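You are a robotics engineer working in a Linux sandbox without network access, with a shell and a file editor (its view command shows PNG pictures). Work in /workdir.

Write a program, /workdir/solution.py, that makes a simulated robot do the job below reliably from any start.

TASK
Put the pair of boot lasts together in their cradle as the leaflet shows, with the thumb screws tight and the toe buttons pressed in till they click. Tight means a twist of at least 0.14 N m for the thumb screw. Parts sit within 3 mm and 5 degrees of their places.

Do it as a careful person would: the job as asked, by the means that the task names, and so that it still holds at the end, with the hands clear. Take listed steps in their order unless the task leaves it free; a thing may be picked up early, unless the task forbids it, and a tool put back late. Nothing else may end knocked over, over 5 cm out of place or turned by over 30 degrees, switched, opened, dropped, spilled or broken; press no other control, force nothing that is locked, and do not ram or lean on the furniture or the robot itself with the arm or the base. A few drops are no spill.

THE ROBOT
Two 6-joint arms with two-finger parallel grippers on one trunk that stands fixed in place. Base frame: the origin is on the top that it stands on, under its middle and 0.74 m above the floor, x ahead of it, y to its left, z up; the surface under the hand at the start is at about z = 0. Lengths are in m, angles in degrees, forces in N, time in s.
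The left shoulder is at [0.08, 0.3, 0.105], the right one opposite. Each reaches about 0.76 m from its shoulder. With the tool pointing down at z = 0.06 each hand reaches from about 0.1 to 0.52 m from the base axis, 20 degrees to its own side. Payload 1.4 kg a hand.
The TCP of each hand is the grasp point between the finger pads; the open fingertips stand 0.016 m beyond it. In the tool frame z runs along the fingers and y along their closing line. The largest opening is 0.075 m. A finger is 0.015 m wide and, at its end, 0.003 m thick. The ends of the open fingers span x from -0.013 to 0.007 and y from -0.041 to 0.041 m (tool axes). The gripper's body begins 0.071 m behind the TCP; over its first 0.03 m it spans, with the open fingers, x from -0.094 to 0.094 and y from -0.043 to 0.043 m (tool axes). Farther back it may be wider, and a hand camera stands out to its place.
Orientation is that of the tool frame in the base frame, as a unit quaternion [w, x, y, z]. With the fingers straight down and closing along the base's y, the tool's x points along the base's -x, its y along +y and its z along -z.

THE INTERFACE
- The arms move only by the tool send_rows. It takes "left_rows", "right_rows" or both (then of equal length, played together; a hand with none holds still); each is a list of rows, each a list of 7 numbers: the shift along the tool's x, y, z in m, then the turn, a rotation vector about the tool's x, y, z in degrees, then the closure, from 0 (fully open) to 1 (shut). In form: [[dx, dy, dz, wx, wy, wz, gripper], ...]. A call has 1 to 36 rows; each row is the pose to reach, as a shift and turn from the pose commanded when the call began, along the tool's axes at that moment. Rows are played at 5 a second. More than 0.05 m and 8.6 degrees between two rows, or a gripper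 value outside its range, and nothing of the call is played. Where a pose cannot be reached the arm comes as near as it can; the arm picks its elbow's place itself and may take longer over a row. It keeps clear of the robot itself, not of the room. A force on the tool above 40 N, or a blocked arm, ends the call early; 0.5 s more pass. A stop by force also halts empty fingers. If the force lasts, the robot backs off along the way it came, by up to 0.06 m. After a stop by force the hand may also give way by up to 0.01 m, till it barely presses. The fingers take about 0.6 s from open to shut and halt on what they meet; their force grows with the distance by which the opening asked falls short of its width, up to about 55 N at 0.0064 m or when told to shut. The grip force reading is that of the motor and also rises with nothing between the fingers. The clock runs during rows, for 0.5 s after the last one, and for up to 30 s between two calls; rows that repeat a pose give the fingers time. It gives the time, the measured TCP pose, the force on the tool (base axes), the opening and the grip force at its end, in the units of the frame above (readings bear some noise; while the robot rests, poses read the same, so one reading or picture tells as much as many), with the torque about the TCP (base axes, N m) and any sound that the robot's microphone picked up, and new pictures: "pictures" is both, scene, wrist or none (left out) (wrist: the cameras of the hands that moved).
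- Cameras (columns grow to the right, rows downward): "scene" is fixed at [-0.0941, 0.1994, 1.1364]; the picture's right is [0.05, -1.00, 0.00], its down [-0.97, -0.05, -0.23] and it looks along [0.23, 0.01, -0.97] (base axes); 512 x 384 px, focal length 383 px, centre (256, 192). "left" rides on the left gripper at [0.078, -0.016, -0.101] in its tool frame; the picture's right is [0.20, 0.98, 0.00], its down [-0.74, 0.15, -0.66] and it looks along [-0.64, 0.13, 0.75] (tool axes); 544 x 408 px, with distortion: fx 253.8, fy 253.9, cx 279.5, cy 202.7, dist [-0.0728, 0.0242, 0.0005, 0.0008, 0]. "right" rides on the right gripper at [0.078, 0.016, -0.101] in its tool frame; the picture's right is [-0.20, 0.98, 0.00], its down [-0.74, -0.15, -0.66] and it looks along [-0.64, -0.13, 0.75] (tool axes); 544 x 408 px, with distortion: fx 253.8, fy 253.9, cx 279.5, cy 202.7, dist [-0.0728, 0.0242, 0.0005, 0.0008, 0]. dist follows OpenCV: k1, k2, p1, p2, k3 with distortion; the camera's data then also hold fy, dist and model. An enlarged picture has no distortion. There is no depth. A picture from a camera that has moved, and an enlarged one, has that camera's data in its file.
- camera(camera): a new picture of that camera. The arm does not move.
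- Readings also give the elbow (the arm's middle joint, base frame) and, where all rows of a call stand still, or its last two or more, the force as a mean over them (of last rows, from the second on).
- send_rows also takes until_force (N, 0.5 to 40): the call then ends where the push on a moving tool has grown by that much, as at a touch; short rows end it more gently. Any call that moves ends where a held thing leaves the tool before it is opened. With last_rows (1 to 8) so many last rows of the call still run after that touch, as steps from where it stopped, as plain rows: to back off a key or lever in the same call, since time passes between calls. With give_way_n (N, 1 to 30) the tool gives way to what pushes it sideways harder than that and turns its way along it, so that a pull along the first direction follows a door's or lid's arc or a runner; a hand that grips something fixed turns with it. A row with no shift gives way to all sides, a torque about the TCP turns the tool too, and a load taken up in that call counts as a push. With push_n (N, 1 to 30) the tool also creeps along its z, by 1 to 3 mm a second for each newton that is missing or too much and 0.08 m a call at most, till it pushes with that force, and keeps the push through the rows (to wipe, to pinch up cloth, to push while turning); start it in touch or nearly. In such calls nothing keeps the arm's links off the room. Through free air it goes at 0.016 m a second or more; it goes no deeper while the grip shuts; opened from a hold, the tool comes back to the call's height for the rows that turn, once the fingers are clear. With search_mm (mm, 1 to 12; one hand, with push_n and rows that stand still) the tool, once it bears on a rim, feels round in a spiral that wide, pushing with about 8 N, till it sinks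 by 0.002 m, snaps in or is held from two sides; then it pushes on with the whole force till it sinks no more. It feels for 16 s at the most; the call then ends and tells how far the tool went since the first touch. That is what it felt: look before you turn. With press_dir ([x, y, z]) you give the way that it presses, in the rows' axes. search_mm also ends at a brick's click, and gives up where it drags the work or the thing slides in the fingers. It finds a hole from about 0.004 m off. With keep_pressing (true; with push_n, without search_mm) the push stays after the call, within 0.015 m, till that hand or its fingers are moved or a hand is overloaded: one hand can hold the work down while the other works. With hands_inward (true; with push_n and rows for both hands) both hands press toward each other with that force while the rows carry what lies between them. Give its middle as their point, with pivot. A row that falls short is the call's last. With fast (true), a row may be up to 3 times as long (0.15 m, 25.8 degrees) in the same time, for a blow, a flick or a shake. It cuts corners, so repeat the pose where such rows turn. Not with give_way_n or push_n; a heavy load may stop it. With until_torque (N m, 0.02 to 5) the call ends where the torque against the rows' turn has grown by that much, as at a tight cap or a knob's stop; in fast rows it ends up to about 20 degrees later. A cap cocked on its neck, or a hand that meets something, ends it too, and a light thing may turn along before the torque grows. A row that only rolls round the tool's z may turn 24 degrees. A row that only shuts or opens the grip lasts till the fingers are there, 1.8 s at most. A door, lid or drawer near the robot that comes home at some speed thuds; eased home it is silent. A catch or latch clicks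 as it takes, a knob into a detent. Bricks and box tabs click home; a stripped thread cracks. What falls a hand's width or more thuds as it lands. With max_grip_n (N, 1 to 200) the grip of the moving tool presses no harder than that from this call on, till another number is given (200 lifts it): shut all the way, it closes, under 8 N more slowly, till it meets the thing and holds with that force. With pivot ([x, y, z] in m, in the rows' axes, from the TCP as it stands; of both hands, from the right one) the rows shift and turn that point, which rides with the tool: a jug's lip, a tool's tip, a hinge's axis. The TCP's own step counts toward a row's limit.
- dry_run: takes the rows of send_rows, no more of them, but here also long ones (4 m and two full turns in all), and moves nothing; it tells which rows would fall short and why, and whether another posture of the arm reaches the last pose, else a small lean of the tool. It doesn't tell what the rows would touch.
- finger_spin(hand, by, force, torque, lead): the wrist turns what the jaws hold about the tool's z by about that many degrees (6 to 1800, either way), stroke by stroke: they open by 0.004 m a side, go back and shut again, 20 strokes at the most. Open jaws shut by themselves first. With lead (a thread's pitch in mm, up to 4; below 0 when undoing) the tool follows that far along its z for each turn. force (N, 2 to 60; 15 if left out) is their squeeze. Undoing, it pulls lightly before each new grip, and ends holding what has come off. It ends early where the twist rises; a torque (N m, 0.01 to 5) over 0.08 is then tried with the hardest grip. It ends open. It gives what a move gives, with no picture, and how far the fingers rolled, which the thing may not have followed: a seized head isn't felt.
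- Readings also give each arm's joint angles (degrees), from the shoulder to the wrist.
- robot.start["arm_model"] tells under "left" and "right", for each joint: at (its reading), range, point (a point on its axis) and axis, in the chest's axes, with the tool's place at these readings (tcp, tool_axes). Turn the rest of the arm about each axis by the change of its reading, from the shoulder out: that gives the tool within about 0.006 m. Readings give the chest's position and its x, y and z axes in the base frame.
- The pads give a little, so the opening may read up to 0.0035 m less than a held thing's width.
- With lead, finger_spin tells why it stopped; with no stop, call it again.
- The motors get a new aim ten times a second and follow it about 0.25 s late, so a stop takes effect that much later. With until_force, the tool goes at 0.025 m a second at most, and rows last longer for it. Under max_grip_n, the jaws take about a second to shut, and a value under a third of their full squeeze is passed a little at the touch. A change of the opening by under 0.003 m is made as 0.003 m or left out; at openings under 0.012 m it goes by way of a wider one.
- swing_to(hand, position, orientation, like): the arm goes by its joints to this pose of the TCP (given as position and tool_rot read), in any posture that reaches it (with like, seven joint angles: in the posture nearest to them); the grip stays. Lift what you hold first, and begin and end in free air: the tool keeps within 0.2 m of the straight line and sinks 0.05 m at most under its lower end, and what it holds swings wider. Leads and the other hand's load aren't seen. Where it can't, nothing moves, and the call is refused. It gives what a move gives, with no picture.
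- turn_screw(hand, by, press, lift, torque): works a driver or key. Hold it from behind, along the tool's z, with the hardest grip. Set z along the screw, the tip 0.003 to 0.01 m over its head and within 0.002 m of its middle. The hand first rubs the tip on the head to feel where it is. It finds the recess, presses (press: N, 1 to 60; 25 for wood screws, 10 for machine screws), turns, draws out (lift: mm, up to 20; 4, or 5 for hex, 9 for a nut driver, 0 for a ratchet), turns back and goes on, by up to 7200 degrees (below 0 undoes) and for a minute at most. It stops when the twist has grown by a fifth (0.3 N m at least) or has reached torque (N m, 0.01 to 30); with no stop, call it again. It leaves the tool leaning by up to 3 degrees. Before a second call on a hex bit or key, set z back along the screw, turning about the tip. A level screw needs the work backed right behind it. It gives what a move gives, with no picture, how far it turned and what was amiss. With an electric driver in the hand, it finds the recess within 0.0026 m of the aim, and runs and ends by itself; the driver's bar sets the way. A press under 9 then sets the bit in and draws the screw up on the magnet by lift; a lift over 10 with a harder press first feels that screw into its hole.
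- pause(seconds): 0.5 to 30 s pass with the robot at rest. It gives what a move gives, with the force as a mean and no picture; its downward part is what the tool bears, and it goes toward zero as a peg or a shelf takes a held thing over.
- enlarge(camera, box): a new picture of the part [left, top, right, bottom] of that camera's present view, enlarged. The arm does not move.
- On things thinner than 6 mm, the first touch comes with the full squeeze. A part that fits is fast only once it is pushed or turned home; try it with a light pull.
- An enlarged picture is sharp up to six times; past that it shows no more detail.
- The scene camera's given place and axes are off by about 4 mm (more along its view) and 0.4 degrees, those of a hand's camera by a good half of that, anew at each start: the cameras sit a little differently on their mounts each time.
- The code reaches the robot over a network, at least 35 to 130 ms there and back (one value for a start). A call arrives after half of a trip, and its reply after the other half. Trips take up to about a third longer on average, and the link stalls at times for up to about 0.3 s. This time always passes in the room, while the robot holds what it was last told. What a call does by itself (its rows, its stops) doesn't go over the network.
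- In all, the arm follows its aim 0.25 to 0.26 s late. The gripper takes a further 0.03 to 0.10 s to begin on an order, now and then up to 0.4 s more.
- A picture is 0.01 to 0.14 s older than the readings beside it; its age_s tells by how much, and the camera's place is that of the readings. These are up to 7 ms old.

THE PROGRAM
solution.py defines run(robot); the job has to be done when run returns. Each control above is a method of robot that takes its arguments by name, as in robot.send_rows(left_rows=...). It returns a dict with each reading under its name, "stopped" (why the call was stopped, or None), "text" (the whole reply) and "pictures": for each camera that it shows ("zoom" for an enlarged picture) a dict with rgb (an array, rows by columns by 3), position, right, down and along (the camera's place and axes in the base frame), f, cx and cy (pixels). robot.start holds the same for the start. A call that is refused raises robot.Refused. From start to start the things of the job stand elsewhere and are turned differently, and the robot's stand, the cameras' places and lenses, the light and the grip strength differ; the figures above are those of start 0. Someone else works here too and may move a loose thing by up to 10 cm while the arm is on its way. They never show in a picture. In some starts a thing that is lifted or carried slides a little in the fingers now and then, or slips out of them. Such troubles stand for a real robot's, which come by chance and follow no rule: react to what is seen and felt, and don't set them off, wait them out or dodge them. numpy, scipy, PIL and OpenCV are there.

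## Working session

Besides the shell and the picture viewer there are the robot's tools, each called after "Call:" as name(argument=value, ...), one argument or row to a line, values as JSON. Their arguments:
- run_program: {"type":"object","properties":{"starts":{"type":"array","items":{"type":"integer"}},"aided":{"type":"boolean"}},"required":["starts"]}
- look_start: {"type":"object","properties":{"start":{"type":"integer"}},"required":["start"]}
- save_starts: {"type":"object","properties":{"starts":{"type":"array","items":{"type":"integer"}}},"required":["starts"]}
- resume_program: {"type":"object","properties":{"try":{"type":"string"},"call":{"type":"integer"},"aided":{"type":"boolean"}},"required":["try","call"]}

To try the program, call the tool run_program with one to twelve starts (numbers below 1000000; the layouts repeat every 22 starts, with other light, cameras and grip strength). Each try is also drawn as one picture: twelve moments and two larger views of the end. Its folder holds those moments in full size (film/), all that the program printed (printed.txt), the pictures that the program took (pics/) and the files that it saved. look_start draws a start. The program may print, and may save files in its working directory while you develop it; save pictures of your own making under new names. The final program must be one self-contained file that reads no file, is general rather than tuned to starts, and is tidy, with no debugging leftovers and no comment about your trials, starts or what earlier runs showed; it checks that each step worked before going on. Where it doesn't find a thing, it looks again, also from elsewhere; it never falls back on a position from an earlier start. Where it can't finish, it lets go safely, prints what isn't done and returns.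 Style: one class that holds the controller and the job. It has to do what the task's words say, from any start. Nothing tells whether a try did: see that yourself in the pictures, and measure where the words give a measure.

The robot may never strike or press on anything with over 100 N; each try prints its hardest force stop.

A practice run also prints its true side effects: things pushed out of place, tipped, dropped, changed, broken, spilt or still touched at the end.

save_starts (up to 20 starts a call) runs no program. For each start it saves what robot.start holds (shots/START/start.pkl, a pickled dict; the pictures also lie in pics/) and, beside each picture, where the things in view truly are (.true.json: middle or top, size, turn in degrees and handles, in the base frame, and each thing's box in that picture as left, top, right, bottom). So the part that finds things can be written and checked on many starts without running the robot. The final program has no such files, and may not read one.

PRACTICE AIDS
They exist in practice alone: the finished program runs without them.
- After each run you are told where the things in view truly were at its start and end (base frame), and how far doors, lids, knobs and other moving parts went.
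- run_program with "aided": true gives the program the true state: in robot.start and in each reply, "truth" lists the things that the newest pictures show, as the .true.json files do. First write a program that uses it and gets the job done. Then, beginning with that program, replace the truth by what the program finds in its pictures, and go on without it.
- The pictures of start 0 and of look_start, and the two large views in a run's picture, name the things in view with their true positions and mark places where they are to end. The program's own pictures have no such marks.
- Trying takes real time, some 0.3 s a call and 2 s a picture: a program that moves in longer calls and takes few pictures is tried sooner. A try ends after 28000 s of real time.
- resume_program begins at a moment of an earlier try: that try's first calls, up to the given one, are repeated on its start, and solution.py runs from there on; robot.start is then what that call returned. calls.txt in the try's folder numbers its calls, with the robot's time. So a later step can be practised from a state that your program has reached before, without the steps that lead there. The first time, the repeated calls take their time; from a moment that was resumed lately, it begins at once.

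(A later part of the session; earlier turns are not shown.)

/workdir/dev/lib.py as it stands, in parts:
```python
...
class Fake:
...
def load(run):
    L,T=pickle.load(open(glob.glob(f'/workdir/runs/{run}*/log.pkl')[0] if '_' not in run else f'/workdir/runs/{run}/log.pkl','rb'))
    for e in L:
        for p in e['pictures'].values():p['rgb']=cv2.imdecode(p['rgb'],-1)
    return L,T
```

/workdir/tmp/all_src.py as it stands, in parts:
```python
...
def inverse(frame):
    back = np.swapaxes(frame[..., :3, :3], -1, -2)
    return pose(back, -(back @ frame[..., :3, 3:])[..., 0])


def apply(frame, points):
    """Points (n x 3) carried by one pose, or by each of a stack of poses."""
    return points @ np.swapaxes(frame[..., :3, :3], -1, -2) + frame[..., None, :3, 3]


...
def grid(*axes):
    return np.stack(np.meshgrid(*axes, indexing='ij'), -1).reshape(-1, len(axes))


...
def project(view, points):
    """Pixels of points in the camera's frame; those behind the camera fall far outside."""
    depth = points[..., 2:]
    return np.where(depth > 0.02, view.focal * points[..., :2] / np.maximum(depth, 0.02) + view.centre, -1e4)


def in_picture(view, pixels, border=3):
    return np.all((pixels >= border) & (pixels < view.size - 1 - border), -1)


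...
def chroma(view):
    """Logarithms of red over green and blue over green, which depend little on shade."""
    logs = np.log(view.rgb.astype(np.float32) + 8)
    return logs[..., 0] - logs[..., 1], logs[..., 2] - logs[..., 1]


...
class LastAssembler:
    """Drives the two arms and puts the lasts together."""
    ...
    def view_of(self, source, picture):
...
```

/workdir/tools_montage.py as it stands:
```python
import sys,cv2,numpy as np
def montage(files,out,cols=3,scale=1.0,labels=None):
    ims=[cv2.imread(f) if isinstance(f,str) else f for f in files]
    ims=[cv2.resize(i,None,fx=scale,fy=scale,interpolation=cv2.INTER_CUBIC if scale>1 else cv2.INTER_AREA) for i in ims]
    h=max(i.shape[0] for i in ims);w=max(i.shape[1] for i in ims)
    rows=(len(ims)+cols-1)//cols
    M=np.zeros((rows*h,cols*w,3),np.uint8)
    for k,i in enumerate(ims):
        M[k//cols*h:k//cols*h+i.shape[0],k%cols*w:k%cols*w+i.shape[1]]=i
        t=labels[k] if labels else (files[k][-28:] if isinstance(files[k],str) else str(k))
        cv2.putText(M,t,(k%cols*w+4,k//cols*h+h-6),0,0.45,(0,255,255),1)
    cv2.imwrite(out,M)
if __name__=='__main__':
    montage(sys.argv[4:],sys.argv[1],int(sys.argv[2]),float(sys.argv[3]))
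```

View /workdir/tmp/m.png

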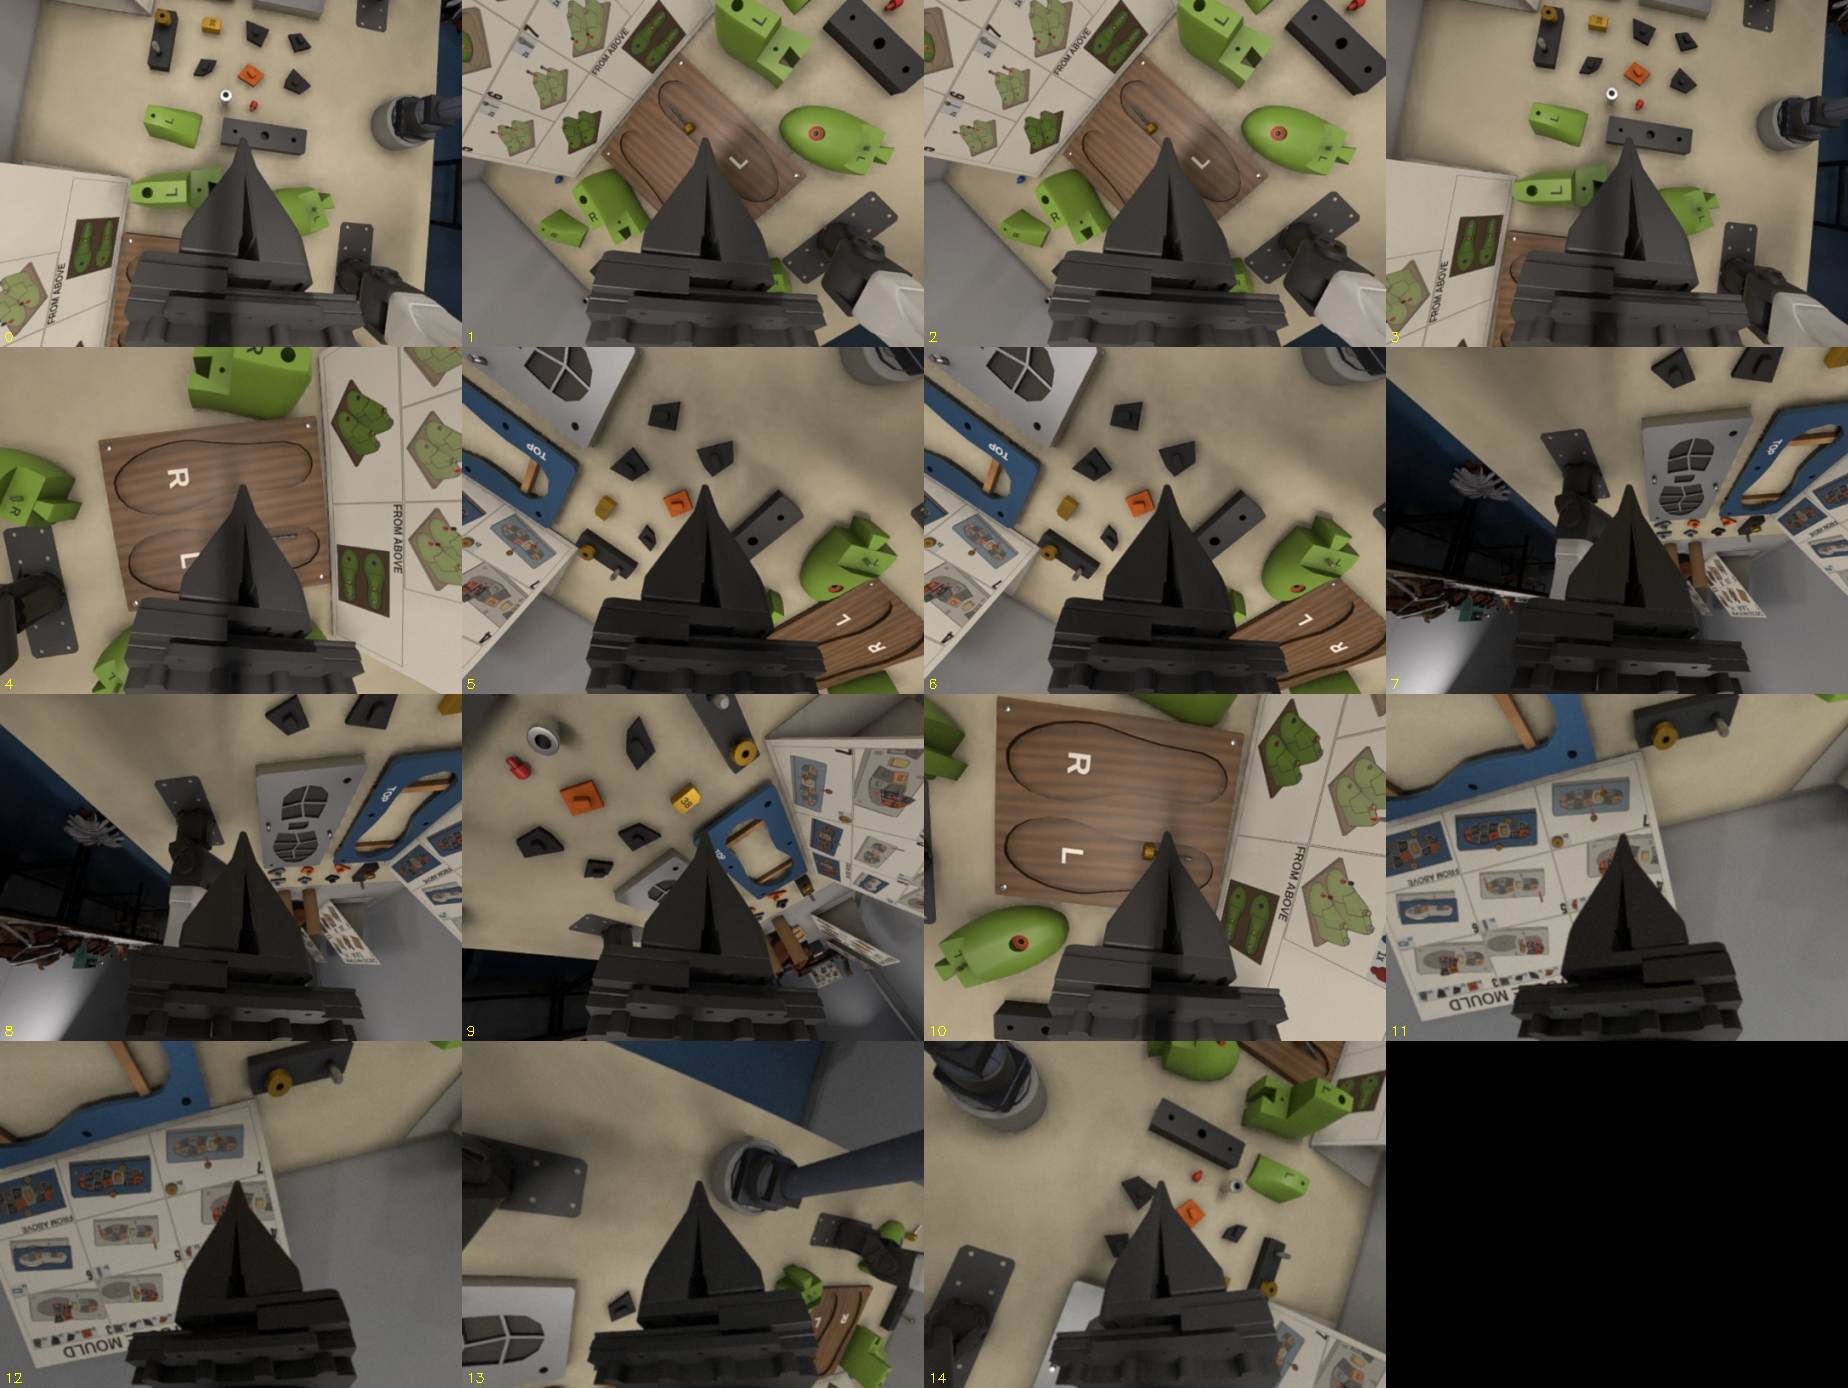

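```bash
cd /workdir/dev; cat > t.py <<'E'
from lib import *
import json
for s in range(20):
    st=pickle.load(open(f'/workdir/shots/{s}/start.pkl','rb'));J=LastAssembler(Fake(st));o=f'{s:2d}'
    for src in [J.scene]+J.arms[:1]:
        v=J.view_of(src,st['pictures'][src.name]);a,b=chroma(v);L=v.rgb.mean(-1)
        P=grid(np.arange(-.08,.45,.005),np.arange(-.3,.5,.005),[0]);U=project(v,apply(inverse(v.camera),P));U=U[in_picture(v,U)].astype(int)
        A,B,l=(x[U[:,1],U[:,0]] for x in(a,b,L));k=(B<-.05)&(B>-.45)&(abs(A-.06)<.15)&(l>60)
        if k.sum()<200:o+=' | none';continue
        k&=l>np.median(l[k]);ta,tb,tl=np.median(A[k]),np.median(B[k]),np.median(l[k]);A=A-ta;B=B-tb
        o+=f' | tab {ta:.2f} {tb:.2f} {tl:.0f}'
        for n,m in(('grn',(A<-.15)&(B<-.3)),('brn',(A>.1)&(A<.45)&(B>-.35)&(B<.05))):
            o+=f' {n} {np.percentile(A[m],[10,50,90]).round(2)} {np.median(B[m]):.2f}' if m.sum()>50 else ''
    print(o)
E
python3 t.py
```

```text
 0 | tab 0.11 -0.19 119 grn [-0.29 -0.26 -0.2 ] -0.56 brn [0.11 0.14 0.17] -0.04 | tab 0.08 -0.19 105 grn [-0.28 -0.26 -0.21] -0.68 brn [0.12 0.15 0.18] -0.07
 1 | tab 0.10 -0.13 140 grn [-0.29 -0.24 -0.19] -0.55 brn [0.12 0.15 0.17] -0.06 | tab 0.16 -0.15 103 grn [-0.42 -0.4  -0.36] -0.64
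 2 | tab 0.07 -0.16 123 grn [-0.29 -0.27 -0.22] -0.64 brn [0.16 0.19 0.22] -0.13 | tab 0.07 -0.16 105 grn [-0.32 -0.28 -0.22] -0.62 brn [0.11 0.15 0.18] -0.06
 3 | tab 0.11 -0.16 140 grn [-0.29 -0.27 -0.22] -0.63 brn [0.15 0.18 0.21] -0.14 | tab 0.06 -0.12 122 grn [-0.29 -0.28 -0.24] -0.69 brn [0.12 0.15 0.18] -0.06
 4 | tab 0.09 -0.17 157 grn [-0.28 -0.23 -0.18] -0.56 brn [0.11 0.14 0.17] -0.05 | tab 0.10 -0.20 148 grn [-0.27 -0.25 -0.18] -0.66 brn [0.13 0.16 0.19] -0.06
 5 | tab 0.10 -0.18 147 grn [-0.29 -0.26 -0.22] -0.64 brn [0.16 0.19 0.22] -0.14 | tab 0.03 -0.13 125 grn [-0.28 -0.25 -0.19] -0.60 brn [0.16 0.19 0.21] -0.13
 6 | tab 0.06 -0.14 147 grn [-0.29 -0.26 -0.2 ] -0.60 brn [0.15 0.18 0.21] -0.13 | tab 0.09 -0.18 138 grn [-0.29 -0.25 -0.22] -0.60 brn [0.14 0.18 0.21] -0.11
 7 | tab 0.05 -0.14 125 grn [-0.29 -0.27 -0.22] -0.62 brn [0.16 0.19 0.22] -0.14 | tab 0.11 -0.18 109 grn [-0.29 -0.27 -0.24] -0.62 brn [0.14 0.17 0.2 ] -0.09
 8 | tab 0.03 -0.15 147 grn [-0.29 -0.26 -0.2 ] -0.57 brn [0.11 0.13 0.16] -0.04 | tab 0.11 -0.17 102 grn [-0.38 -0.36 -0.31] -0.68
 9 | tab 0.05 -0.14 120 grn [-0.3  -0.28 -0.23] -0.66 brn [0.13 0.17 0.19] -0.10 | tab 0.11 -0.17 106 grn [-0.31 -0.25 -0.19] -0.47 brn [0.13 0.16 0.19] -0.09
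10 | tab 0.09 -0.18 137 grn [-0.29 -0.26 -0.21] -0.58 brn [0.12 0.15 0.18] -0.06 | tab 0.05 -0.18 94 grn [-0.28 -0.26 -0.2 ] -0.68 brn [0.13 0.16 0.18] -0.06
11 | tab 0.01 -0.11 158 grn [-0.29 -0.25 -0.19] -0.54 brn [0.11 0.14 0.17] -0.05 | tab 0.07 -0.17 160 grn [-0.27 -0.25 -0.19] -0.70 brn [0.13 0.17 0.2 ] -0.07
12 | tab 0.03 -0.13 149 grn [-0.27 -0.25 -0.2 ] -0.57 brn [0.11 0.13 0.17] -0.03 | tab 0.11 -0.19 111 grn [-0.29 -0.27 -0.22] -0.71 brn [0.12 0.15 0.18] -0.06
13 | tab 0.04 -0.16 134 grn [-0.29 -0.27 -0.22] -0.69 brn [0.17 0.19 0.21] -0.14 | tab 0.06 -0.14 147 grn [-0.3  -0.25 -0.2 ] -0.56 brn [0.16 0.19 0.22] -0.15
14 | tab 0.05 -0.12 161 grn [-0.29 -0.27 -0.22] -0.63 brn [0.15 0.18 0.21] -0.13 | tab 0.03 -0.11 140 grn [-0.31 -0.28 -0.23] -0.61 brn [0.12 0.16 0.19] -0.07
15 | tab 0.07 -0.22 137 grn [-0.29 -0.26 -0.21] -0.65 brn [0.16 0.19 0.23] -0.14 | tab 0.11 -0.26 97 grn [-0.28 -0.27 -0.23] -0.71 brn [0.12 0.15 0.18] -0.06
16 | tab 0.08 -0.17 140 grn [-0.29 -0.26 -0.21] -0.65 brn [0.15 0.19 0.21] -0.13 | tab 0.09 -0.18 114 grn [-0.28 -0.26 -0.22] -0.64 brn [0.12 0.17 0.19] -0.09
17 | tab 0.04 -0.12 145 grn [-0.3  -0.27 -0.21] -0.64 brn [0.15 0.18 0.21] -0.12 | tab 0.05 -0.12 119 grn [-0.34 -0.26 -0.22] -0.48 brn [0.13 0.17 0.2 ] -0.09
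18 | tab 0.05 -0.14 164 grn [-0.29 -0.26 -0.2 ] -0.61 brn [0.16 0.2  0.22] -0.16 | tab 0.14 -0.16 108 grn [-0.43 -0.37 -0.34] -0.60 brn [0.1  0.14 0.17] -0.23
19 | tab 0.10 -0.21 132 grn [-0.28 -0.25 -0.21] -0.60 brn [0.16 0.19 0.22] -0.14 | tab 0.06 -0.19 109 grn [-0.33 -0.25 -0.22] -0.50 brn [0.12 0.16 0.19] -0.07
```

```bash
cd /workdir; ls; wc -l src/* dev/*.py; cat src/a_kin.py
```

```text
__pycache__
dev
kin_test.py
pics
runs
shots
solution.py
src
start0
tmp
tools_montage.py
  171 src/a_kin.py
  245 src/b_shapes.py
  195 src/c_vision.py
  174 src/d_state.py
  145 src/e_motion.py
   59 src/f_search.py
   47 dev/base.py
   19 dev/cal1.py
   38 dev/cal2.py
   44 dev/cal3.py
   20 dev/data.py
   12 dev/e1.py
   21 dev/e2.py
   29 dev/e3.py
   25 dev/e4.py
   38 dev/e5.py
   15 dev/e6.py
   76 dev/fit1.py
   54 dev/kin.py
   12 dev/lay.py
   30 dev/lib.py
   26 dev/mock.py
   22 dev/rec.py
  100 dev/shapes.py
   13 dev/show.py
   14 dev/t.py
   88 dev/vis0.py
   30 dev/x1.py
 1762 total
"""Assemble a pair of boot lasts in their cradle.

The hand cameras find the parts by fitting edge models to the pictures. The same fits feed a Kalman filter that
learns how the arms truly stand, so that every grasp and every fit is aimed by sight. Lengths are in metres and
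joint angles in degrees, except in the tables of shapes, which are in millimetres. Poses are 4 x 4 matrices.
"""
from types import SimpleNamespace as Record

import cv2
import numpy as np
from scipy.spatial import cKDTree
from scipy.spatial.transform import Rotation

MM = 1e-3
DEGREE = np.pi / 180

# ---------------------------------------------------------------------------------------------------- geometry

X, Y, Z = range(3)


def pose(rotation=np.eye(3), position=(0, 0, 0)):
    position = np.asarray(position, float)
    out = np.zeros(np.broadcast_shapes(rotation.shape[:-2], position.shape[:-1]) + (4, 4))
    out[..., :3, :3], out[..., :3, 3], out[..., 3, 3] = rotation, position, 1
    return out


def shift(x, y, z):
    return pose(position=np.stack(np.broadcast_arrays(x, y, z), -1))


def turn(axis, degrees):
    angle = np.radians(np.asarray(degrees, float))
    i, j = (axis + 1) % 3, (axis + 2) % 3
    out = np.zeros(angle.shape + (4, 4))
    out[..., axis, axis] = out[..., 3, 3] = 1
    out[..., i, i] = out[..., j, j] = np.cos(angle)
    out[..., j, i], out[..., i, j] = np.sin(angle), -np.sin(angle)
    return out


def inverse(frame):
    back = np.swapaxes(frame[..., :3, :3], -1, -2)
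    return pose(back, -(back @ frame[..., :3, 3:])[..., 0])


def apply(frame, points):
    """Points (n x 3) carried by one pose, or by each of a stack of poses."""
    return points @ np.swapaxes(frame[..., :3, :3], -1, -2) + frame[..., None, :3, 3]


def norm(vectors):
    return np.linalg.norm(vectors, axis=-1)


def unit(vectors):
    return vectors / (norm(vectors)[..., None] + 1e-15)


def rotation_vector(frame):
    return Rotation.from_matrix(frame[..., :3, :3]).as_rotvec()


def from_twist(twist):
    return pose(Rotation.from_rotvec(twist[..., 3:]).as_matrix(), twist[..., :3])


def to_twist(frame):
    return np.concatenate([frame[..., :3, 3], rotation_vector(frame)], -1)


def twist_map(frame):
    """The matrix that takes a small twist given in a frame to the twist in that frame's parent."""
    out = np.kron(np.eye(2), frame[:3, :3])
    out[:3, 3:] = np.cross(frame[:3, 3], frame[:3, :3].T).T
    return out


def blend(start, end, shares):
    """Poses on the straight way from one pose to another."""
    return start @ from_twist(np.multiply.outer(shares, to_twist(inverse(start) @ end)))


def spread(lengths, angles):
    """Covariance of a twist from its standard deviations in millimetres and degrees."""
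    return np.diag(np.r_[np.broadcast_to(lengths, 3) * MM, np.broadcast_to(angles, 3) * DEGREE] ** 2)


def grid(*axes):
    return np.stack(np.meshgrid(*axes, indexing='ij'), -1).reshape(-1, len(axes))


def thin(points, cell):
    """One point for each cube of the given size."""
    keys = np.round(points / cell).astype(np.int64) @ [1 << 40, 1 << 20, 1]
    return points[np.unique(keys, return_index=True)[1]]


# -------------------------------------------------------------------------------------------------- the robot

SIDES = {'left': 1, 'right': -1}
LOWEST = np.array([-148., -88, 2, -88, 2, -118])
HIGHEST = np.array([173., 118, 175, 88, 178, 118])
DOWN = np.diag([-1., 1, -1, 1])
WRIST_TO_TCP = np.array([0.044, 0, 0.1663])
FULL_OPENING = 0.075


def shoulder(side):
    return np.array([0.06, 0.3 * side, 0.105])


def links(side, q):
    """Frames of the six links, each at its joint, and of the tool; q may be a stack of postures."""
    q = np.asarray(q, float)
    steps = (shift(*shoulder(side)) @ turn(Z, -side * q[..., 0]), shift(0.02, 0, 0) @ turn(Y, q[..., 1]),
             shift(0, 0, 0.264) @ turn(Y, q[..., 2] - 90), shift(0.245, 0, 0.06) @ turn(Y, q[..., 3] - 90),
             shift(0, 0, -0.074) @ turn(X, side * (q[..., 4] - 90)), turn(Z, side * q[..., 5]),
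             DOWN @ shift(*WRIST_TO_TCP))
    frames = [steps[0]]
    for step in steps[1:]:
        frames.append(frames[-1] @ step)
    return frames


def tool_pose(side, q):
    return links(side, q)[-1]


def joint_lines(side, frames):
    """A point on each joint's axis, and that axis."""
    axes = [sign * frame[..., :3, axis] for frame, axis, sign in zip(frames, (Z, Y, Y, Y, X, Z),
                                                                   (-side, 1, 1, 1, side, side))]
    return np.stack([frame[..., :3, 3] for frame in frames[:6]], -2), np.stack(axes, -2)


def weight_torques(side, q):
    """Rough torque of the arm's own weight about each joint, in N m."""
    frames = links(side, q)
    points, axes = joint_lines(side, frames)
    masses = np.array([0, 1.3, 1.0, 0.45, 0.4, 0.6])
    ends = np.concatenate([points[..., 1:, :], apply(frames[5], np.array([[0, 0, -0.14]]))], -2)
    beyond = np.triu(np.ones((6, 6))) * masses
    levers = beyond @ ((points + ends) / 2) - beyond.sum(1)[:, None] * points
    return np.sum(axes * np.cross(levers, [0, 0, -9.81]), -1)


def posture(side, tool):
    """Joint angles, elbow up, for a tool pose or a stack of them; NaN where the arm is too short."""
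    wrist = tool[..., :3, 3] - tool[..., :3, :3] @ WRIST_TO_TCP - shoulder(side)
    yaw = np.degrees(np.arctan2(wrist[..., 1], wrist[..., 0]))
    local = turn(Z, -yaw) @ tool @ DOWN
    roll = np.degrees(np.arcsin(np.clip(-local[..., 1, 2], -1, 1)))
    pitch = np.arctan2(local[..., 0, 2], local[..., 2, 2])
    spin = np.degrees(np.arctan2(local[..., 1, 0], local[..., 1, 1]))
    out = np.hypot(wrist[..., 0], wrist[..., 1]) - 0.02 + 0.074 * np.sin(pitch)
    up = wrist[..., 2] + 0.074 * np.cos(pitch)
    upper, lower, span = 0.264, np.hypot(0.245, 0.06), np.hypot(out, up)
    with np.errstate(invalid='ignore'):
        lean = np.arctan2(out, up) - np.arccos((upper ** 2 + span ** 2 - lower ** 2) / (2 * upper * span))
        bend = np.pi + np.arctan2(0.06, 0.245) - np.arccos((upper ** 2 + lower ** 2 - span ** 2) / (2 * upper * lower))
    return np.stack([-side * yaw, lean / DEGREE, bend / DEGREE, (pitch - lean - bend) / DEGREE + 180,
                     90 + side * roll, side * spin], -1)


def camera_mount(side):
    along = unit(np.array([-0.6433, 0.1333 * side, 0.7539]))
    right = np.array([0.2028 * side, 0.9792, 0])
    right = unit(right - along * (right @ along))
    return pose(np.c_[right, np.cross(along, right), along], [0.078, -0.0163 * side, -0.1005])
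```

```bash
cd /workdir; cat src/b_shapes.py
```

```text
# ----------------------------------------------------------------------------------------------------- shapes

# Cross-sections of the left last: distance from the heel, height, then the left and the right flank at LEVELS.
LEVELS = np.array([0, 0.07, 0.18, 0.32, 0.48, 0.64, 0.78, 0.9, 0.97, 1])
SECTIONS = np.array("""
      0.0 45.9    4.2   4.3   4.4   4.3   4.0   3.5   3.0   2.5   2.1   1.9
                 -4.2  -4.3  -4.3  -4.2  -3.8  -3.3  -2.8  -2.3  -2.0  -1.7
      3.8 77.4   12.8  13.4  13.8  13.6  12.5  10.8   9.1   7.5   6.5   5.9
                -12.6 -13.3 -13.7 -13.4 -12.3 -10.7  -9.0  -7.4  -6.4  -5.9
     15.0 98.0   23.1  24.4  25.0  24.5  22.9  20.1  17.1  14.3  12.3  11.1
                -23.0 -24.3 -25.0 -24.5 -22.8 -20.0 -17.0 -14.3 -12.3 -11.1
     35.0 98.0   28.5  30.4  31.2  30.6  28.4  25.0  21.1  17.7  15.3  13.8
                -28.3 -30.2 -31.0 -30.4 -28.2 -24.8 -21.0 -17.6 -15.2 -13.7
     60.6 98.0   29.3  31.2  32.1  31.4  29.2  25.7  21.8  18.2  15.8  14.2
                -28.4 -30.3 -31.0 -30.4 -28.1 -24.7 -21.1 -17.7 -15.4 -13.7
     88.2 98.0   30.3  32.4  33.3  32.8  30.3  26.7  22.5  19.0  16.5  14.7
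                -27.4 -29.3 -30.1 -29.7 -27.5 -24.1 -20.4 -17.2 -14.9 -13.3
    103.3 98.0   32.6  34.3  35.4  34.9  32.4  28.3  24.1  20.2  17.5  15.7
                -27.1 -28.8 -30.1 -29.7 -27.5 -23.8 -20.1 -16.8 -14.6 -13.3
    115.1 97.9   34.4  36.5  37.3  36.5  34.0  29.9  25.4  21.4  18.5  16.6
                -27.2 -29.3 -30.1 -29.6 -27.5 -24.2 -20.5 -17.2 -14.9 -13.3
    137.0 84.7   38.7  40.6  41.1  40.4  37.9  34.4  29.3  24.3  20.4  17.9
                -30.6 -32.5 -33.0 -32.4 -30.4 -27.6 -23.4 -19.3 -16.2 -14.2
    155.1 72.8   43.1  44.8  45.3  44.4  41.8  37.8  32.8  26.6  21.2  17.7
                -36.1 -37.6 -38.1 -37.4 -35.3 -31.9 -27.5 -22.0 -17.3 -14.4
    171.2 61.9   45.1  46.6  47.1  46.3  43.9  40.1  34.7  27.2  20.1  15.3
                -41.1 -42.6 -42.9 -42.2 -40.0 -36.5 -31.7 -24.7 -18.2 -13.8
    190.6 49.3   44.1  45.5  45.9  45.3  43.1  39.8  34.4  26.6  18.8  14.0
                -45.4 -46.7 -47.0 -46.3 -44.0 -40.3 -34.9 -27.5 -20.0 -15.6
    215.5 39.2   40.3  41.5  41.9  41.3  39.5  36.4  31.8  24.9  17.9  13.8
                -44.1 -45.5 -45.9 -45.2 -43.1 -39.7 -34.7 -27.5 -20.2 -15.8
    240.2 33.3   31.7  32.7  33.0  32.6  31.1  28.7  25.2  19.8  14.4  11.2
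                -38.6 -39.6 -40.0 -39.4 -37.6 -34.6 -30.5 -24.4 -18.3 -14.5
    257.3 28.7   20.8  21.6  21.8  21.6  20.6  18.8  16.4  12.5   8.5   6.2
                -28.9 -29.6 -29.7 -29.3 -28.0 -25.7 -22.5 -17.8 -13.2 -10.3
    267.1 22.0   10.8  11.1  11.3  11.2  10.6   9.7   8.4   6.4   4.3   3.2
                -16.9 -17.2 -17.2 -16.9 -16.0 -14.5 -12.7  -9.9  -7.2  -5.5
    270.3 16.3    3.5   3.4   3.3   3.1   2.9   2.6   2.1   1.6   1.1   0.9
                 -5.5  -5.3  -4.9  -4.5  -4.0  -3.3  -2.4  -1.3  -0.4   0.2
""".split(), float).reshape(-1, 22)
DECK, CROWN, WALL, SLOT, JOINT, STEP = 50, 98, 88.2, 115, 137, 171.2
BORE, SCREW_HOLE, SOCKET, SOCKET_FLOOR = 37, 101, 220.3, 34.3
MIDDLES = {'heel': 66, 'fore': 192, 'instep': 126}

# The cradle: half its length and width, its heights, one pocket's outline and where a last's heel lies in it.
PLATE, PLATE_TOP, POCKET_FLOOR = np.array([148, 120]), 12, 5
POCKET = np.array([
    (-135.3, 52), (-131.5, 39.5), (-122, 27), (-104.5, 17), (-80, 11.3), (-55, 10), (-35, 14.3), (-20, 18.7),
    (-2, 23.7), (20, 26.7), (48, 26.7), (75, 26), (100, 25.7), (120.5, 31.7), (132, 43), (136, 52.5), (136, 63),
    (132, 72.5), (120.5, 83.5), (100, 89.5), (75, 90.5), (48, 91.7), (20, 95.7), (-2, 99.5), (-20, 103.3),
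    (-35, 105.3), (-55, 104.3), (-80, 100.3), (-104.5, 91.5), (-122, 80), (-131.5, 70), (-135.3, 62)])
HEEL_IN_CRADLE = (135.3, 58)

# Turned parts: radius and height from the tip up, with the origin in the middle of the head.
PROFILES = {'screw': [(2.2, -59), (3, -58), (3, -6), (10.2, -6), (11, -5.2), (11, 5.2), (10.2, 6)],
            'thimble': [(6, -38), (7, -37), (7, -4), (10.5, -4), (10.5, 3.3), (9.8, 4)],
            'button': [(3, -13), (4, -12), (4, -6), (6, -6), (7, -5), (7, 4.5), (5.5, 6)]}
THIMBLE_BORE = 5.2


def circle(x, y, z, radius, corners=20):
    angles = np.arange(corners) * 2 * np.pi / corners
    return np.c_[x + radius * np.cos(angles), y + radius * np.sin(angles), np.broadcast_to(z, corners)]


def rectangle(x0, x1, y0, y1, z):
    return np.array([(x0, y0, z), (x1, y0, z), (x1, y1, z), (x0, y1, z)], float)


def closed(line):
    return np.r_[line, line[:1]]


def flank(along, side, low=0.0, high=CROWN):
    row = np.array([np.interp(along, SECTIONS[:, 0], column) for column in SECTIONS.T])
    heights = low + LEVELS * (min(high, row[1]) - low)
    widths = np.interp(heights, LEVELS * row[1], row[2:12] if side > 0 else row[12:])
    return np.c_[np.full(len(LEVELS), along), widths, heights]


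def loft(stations, low=0.0, high=CROWN):
    return np.array([np.r_[flank(along, 1, low, high), flank(along, -1, low, high)[::-1]] for along in stations])


def ridges(rings, columns=(0, 9, 10, 19)):
    return [rings[:, column] for column in columns]


def heel_model():
    back, front = loft(SECTIONS[:6, 0]), loft([WALL, SLOT], high=DECK)
    skins = [back, front]
    lines = ridges(back, (0, 19)) + ridges(back[2:], (9, 10)) + ridges(front) + [
        back[2, 9:11], back[0, [0, 19]], closed(loft([WALL], DECK)[0]), closed(circle(BORE, 0, CROWN, 7.4)),
        closed(circle(SCREW_HOLE, 0, DECK, 3.3, 12)), closed(rectangle(SLOT, SLOT, -13.5, 13.5, DECK)[1:3])]
    for side in (1, -1):
        outer = [flank(along, side, high=DECK) for along in (SLOT, JOINT)]
        cheek = np.array([np.r_[edge, edge[::-1] * [1, 0, 1] + [0, side * width, 0]]
                          for edge, width in zip(outer, (13.5, 7.95))])
        skins.append(cheek)
        lines += ridges(cheek) + [closed(cheek[1]), cheek[0, [10, 19]]]
    return skins, lines


def instep_model():
    body = loft([WALL + 0.1, *SECTIONS[6:10, 0], STEP - 0.5], low=DECK)
    return [body], ridges(body, (0, 19)) + ridges(body[:3], (9, 10)) + [
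        closed(body[0]), closed(body[-1]), closed(circle(SCREW_HOLE, 0, CROWN, 3.6, 12))]


def fore_model():
    deck, toe = loft([JOINT + 0.1, SECTIONS[9, 0], STEP], high=DECK), loft(SECTIONS[10:, 0])
    tenon = np.array([[(JOINT, neck, z), (end, wide, z), (end, -wide, z), (JOINT, -neck, z)] for z, end, neck, wide in
                      ((0, 115.1, 7.5, 13), (44.3, 115.1, 7.5, 13), (48.9, 116.9, 5.7, 10.8))])
    dowel = np.array([circle(153.3, 1.9, z, radius, 10) for z, radius in ((DECK, 3.2), (56.3, 3.2), (59.9, 2.2))])
    rim = circle(SOCKET, 0, 0, 11)
    rim[:, 2] = np.interp(rim[:, 0], SECTIONS[:, 0], SECTIONS[:, 1]) + 0.6
    return [deck, toe, tenon, dowel], ridges(deck) + ridges(toe, (0, 19)) + ridges(tenon, range(4)) + [
        closed(deck[0]), toe[-1, [0, 19]], closed(loft([STEP], DECK)[0]), tenon[0], tenon[2], closed(dowel[2]),
        closed(rim)]


def turned_model(kind):
    body = np.array([circle(0, 0, z, radius) for radius, z in PROFILES[kind]])
    rims = {'screw': (0, 4, 5), 'thimble': (0, 3, 5), 'button': (0, 4, 5)}[kind]
    bore = [closed(circle(0, 0, body[-1, 0, 2], THIMBLE_BORE))] if kind == 'thimble' else []
    return [body], [closed(body[i]) for i in rims] + bore


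def triangles_of(rings):
    """Outward triangles of a closed skin over a stack of rings."""
    after = np.roll(rings, -1, 1)
    faces = [np.stack([rings[:-1], after[:-1], after[1:]], -2), np.stack([rings[:-1], after[1:], rings[1:]], -2)]
    for cap in (rings[0, ::-1], rings[-1]):
        faces.append(np.stack([np.broadcast_to(cap[0], cap[2:].shape), cap[1:-1], cap[2:]], -2))
    faces = np.concatenate([face.reshape(-1, 3, 3) for face in faces])
    return faces if np.linalg.det(faces - rings.mean((0, 1))).sum() > 0 else faces[:, ::-1]


def normals_of(triangles):
    return unit(np.cross(triangles[:, 1] - triangles[:, 0], triangles[:, 2] - triangles[:, 0]))


def segments_of(lines):
    return np.concatenate([np.stack([line[:-1], line[1:]], 1) for line in lines])


def surface_points(triangles, cell):
    weights = grid(np.linspace(0, 1, 16), np.linspace(0, 1, 16))
    weights = np.c_[weights, 1 - weights.sum(1)][weights.sum(1) < 1.001]
    return thin((weights @ triangles).reshape(-1, 3), cell)


def solid(skins, lines):
    """A shape with its triangles, its sharp edges, and its smooth edges with the normals on either side."""
    smooth, between = [], []
    for rings in skins:
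        count = (len(rings) - 1) * rings.shape[1]
        facing = normals_of(triangles_of(rings))
        facing = unit(facing[:count] + facing[count:2 * count]).reshape(len(rings) - 1, -1, 3)
        smooth += [np.stack([rings[:-1], rings[1:]], -2), np.stack([rings[1:-1], np.roll(rings[1:-1], -1, 1)], -2)]
        between += [np.stack([facing, np.roll(facing, 1, 1)], -2), np.stack([facing[:-1], facing[1:]], -2)]
    triangles = np.concatenate([triangles_of(rings) for rings in skins])
    points = surface_points(triangles, 3.5 * MM)
    return Record(triangles=triangles, sharp=segments_of(lines), points=points, sparse=thin(points, 12 * MM),
                  smooth=np.concatenate([edges.reshape(-1, 2, 3) for edges in smooth]),
                  between=np.concatenate([pairs.reshape(-1, 2, 3) for pairs in between]))


def origin_in_last(kind):
    return np.array([MIDDLES[kind], 0, DECK if kind == 'instep' else 0])


def part_shape(kind, side=1):
    """The shape of a part; a block of the last has its origin in the middle of its sole and x toward the toe."""
    if kind in PROFILES:
        (skins, lines), origin = turned_model(kind), 0
    else:
        skins, lines = {'heel': heel_model, 'fore': fore_model, 'instep': instep_model}[kind]()
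        origin = origin_in_last(kind)
    return solid(*([(piece - origin) * [MM, side * MM, MM] for piece in pieces] for pieces in (skins, lines)))


def in_pocket(places):
    """Which of these places (n x 2, in the cradle's frame) lie within a pocket."""
    outline = POCKET.astype(np.float32)
    return np.array([cv2.pointPolygonTest(outline, (x / MM, abs(y) / MM), False) > 0 for x, y in places], bool)


def cradle_shape():
    (x, y), top = PLATE * MM, PLATE_TOP * MM
    slab = np.array([rectangle(-x, x, -y, y, z) for z in (0, POCKET_FLOOR * MM)])
    rims = [rectangle(-x, x, -y, y, top)]
    rims += [np.c_[POCKET[::-side] * [MM, side * MM], np.full(len(POCKET), top)] for side in (1, -1)]
    upper = segments_of([closed(rim) for rim in rims])
    lower = upper.copy()
    lower[:4, :, 2], lower[4:, :, 2] = 0, POCKET_FLOOR * MM
    places = grid(np.linspace(-x, x, 75), np.linspace(-y, y, 61))
    points = np.c_[places, np.where(in_pocket(places), POCKET_FLOOR * MM, top)]
    return Record(triangles=triangles_of(slab), upper=upper, lower=lower, points=points, sparse=thin(points, 0.02),
                  outward=unit(np.cross(upper[:, 1] - upper[:, 0], [0, 0, 1])))


def gripper_triangles(opening):
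    """The fingers and the gripper's body in the tool frame, as far as they block the hand's camera."""
    half = opening / MM / 2
    finger = np.array([rectangle(back, front, half - 0.5, half + thickness, z) for z, back, front, thickness in (
        (17, -5, 8, 4), (-14, -40, 9, 14), (-45, -80, 10, 24), (-71, -92, 10, 29))])
    body = np.array([rectangle(-92, 18, -half - 38, half + 38, z) for z in (-70, -100)])
    return np.concatenate([triangles_of(rings * MM) for rings in (finger, finger * [1, -1, 1], body)])


def hand_spheres(side, opening):
    """Spheres (x, y, z, radius) in the tool frame that cover the hand and its camera."""
    half = opening / MM / 2
    rows = ((14, 2, (-2, 1.5, 5)), (9, 3, (4, -2, -8)), (2, 4, (3, -6, -15)), (-8, 6, (1, -12, -24)),
            (-20, 8, (-1, -18, -36)), (-34, 11, (-4, -28, -52)), (-48, 10, (-80,)), (-58, 14, (-7, -40, -76)))
    fingers = [(x, sign * (half + radius), z, radius) for z, radius, xs in rows for x in xs for sign in (1, -1)]
    body = [(x, y, -86, 22) for x in (-12, -44, -74) for y in (-25, 25)]
    return np.array(fingers + body + [(-44, 0, -120, 37), (85, -16 * side, -108, 21), (40, -8 * side, -115, 14)]) * MM


# Spheres that stand for the blocks where they may hide something.
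BULK = {'heel': np.array([(-30, 0, 30, 38), (-10, 0, 70, 36), (35, 0, 25, 38)]) * MM,
        'fore': np.array([(-25, 0, 18, 44), (25, 0, 8, 42)]) * MM, 'instep': np.array([(-8, 0, 14, 38)]) * MM}

# Spheres that cover the upper arm, the forearm and the wrist, by link.
ARM_SPHERES = {1: np.array([(0, 0, z, 44) for z in (140, 200, 264)]) * MM,
               2: np.array([(x, 0, 60, radius) for x, radius in ((45, 45), (115, 33), (180, 33), (245, 42))]) * MM,
               3: np.array([(0, 0, -74, 40), (52, 0, -65, 36)]) * MM}


def sphere_points(spheres):
    directions = unit(grid(*[np.linspace(-1, 1, 6)] * 3))
    return thin((spheres[:, None, :3] + spheres[:, None, 3:] * directions).reshape(-1, 3), 8 * MM)


def stand_points():
    """The feet of the two arms and the camera post between them."""
    spheres = [(-0.27 * z, 0, z, 0.022) for z in np.arange(0.1, 0.7, 0.025)]
    spheres += [(0, 0, z, 0.047) for z in (0, 0.025, 0.05, 0.07)]
    spheres += [(0.06, 0.3 * side, z, 0.04) for side in (1, -1) for z in (0, 0.025, 0.05, 0.08, 0.105)]
    plates = [grid(np.linspace(0.024, 0.096, 13), side * np.linspace(0.2, 0.4, 34), [0.003]) for side in (1, -1)]
    return np.concatenate([sphere_points(np.array(spheres))] + plates)
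```

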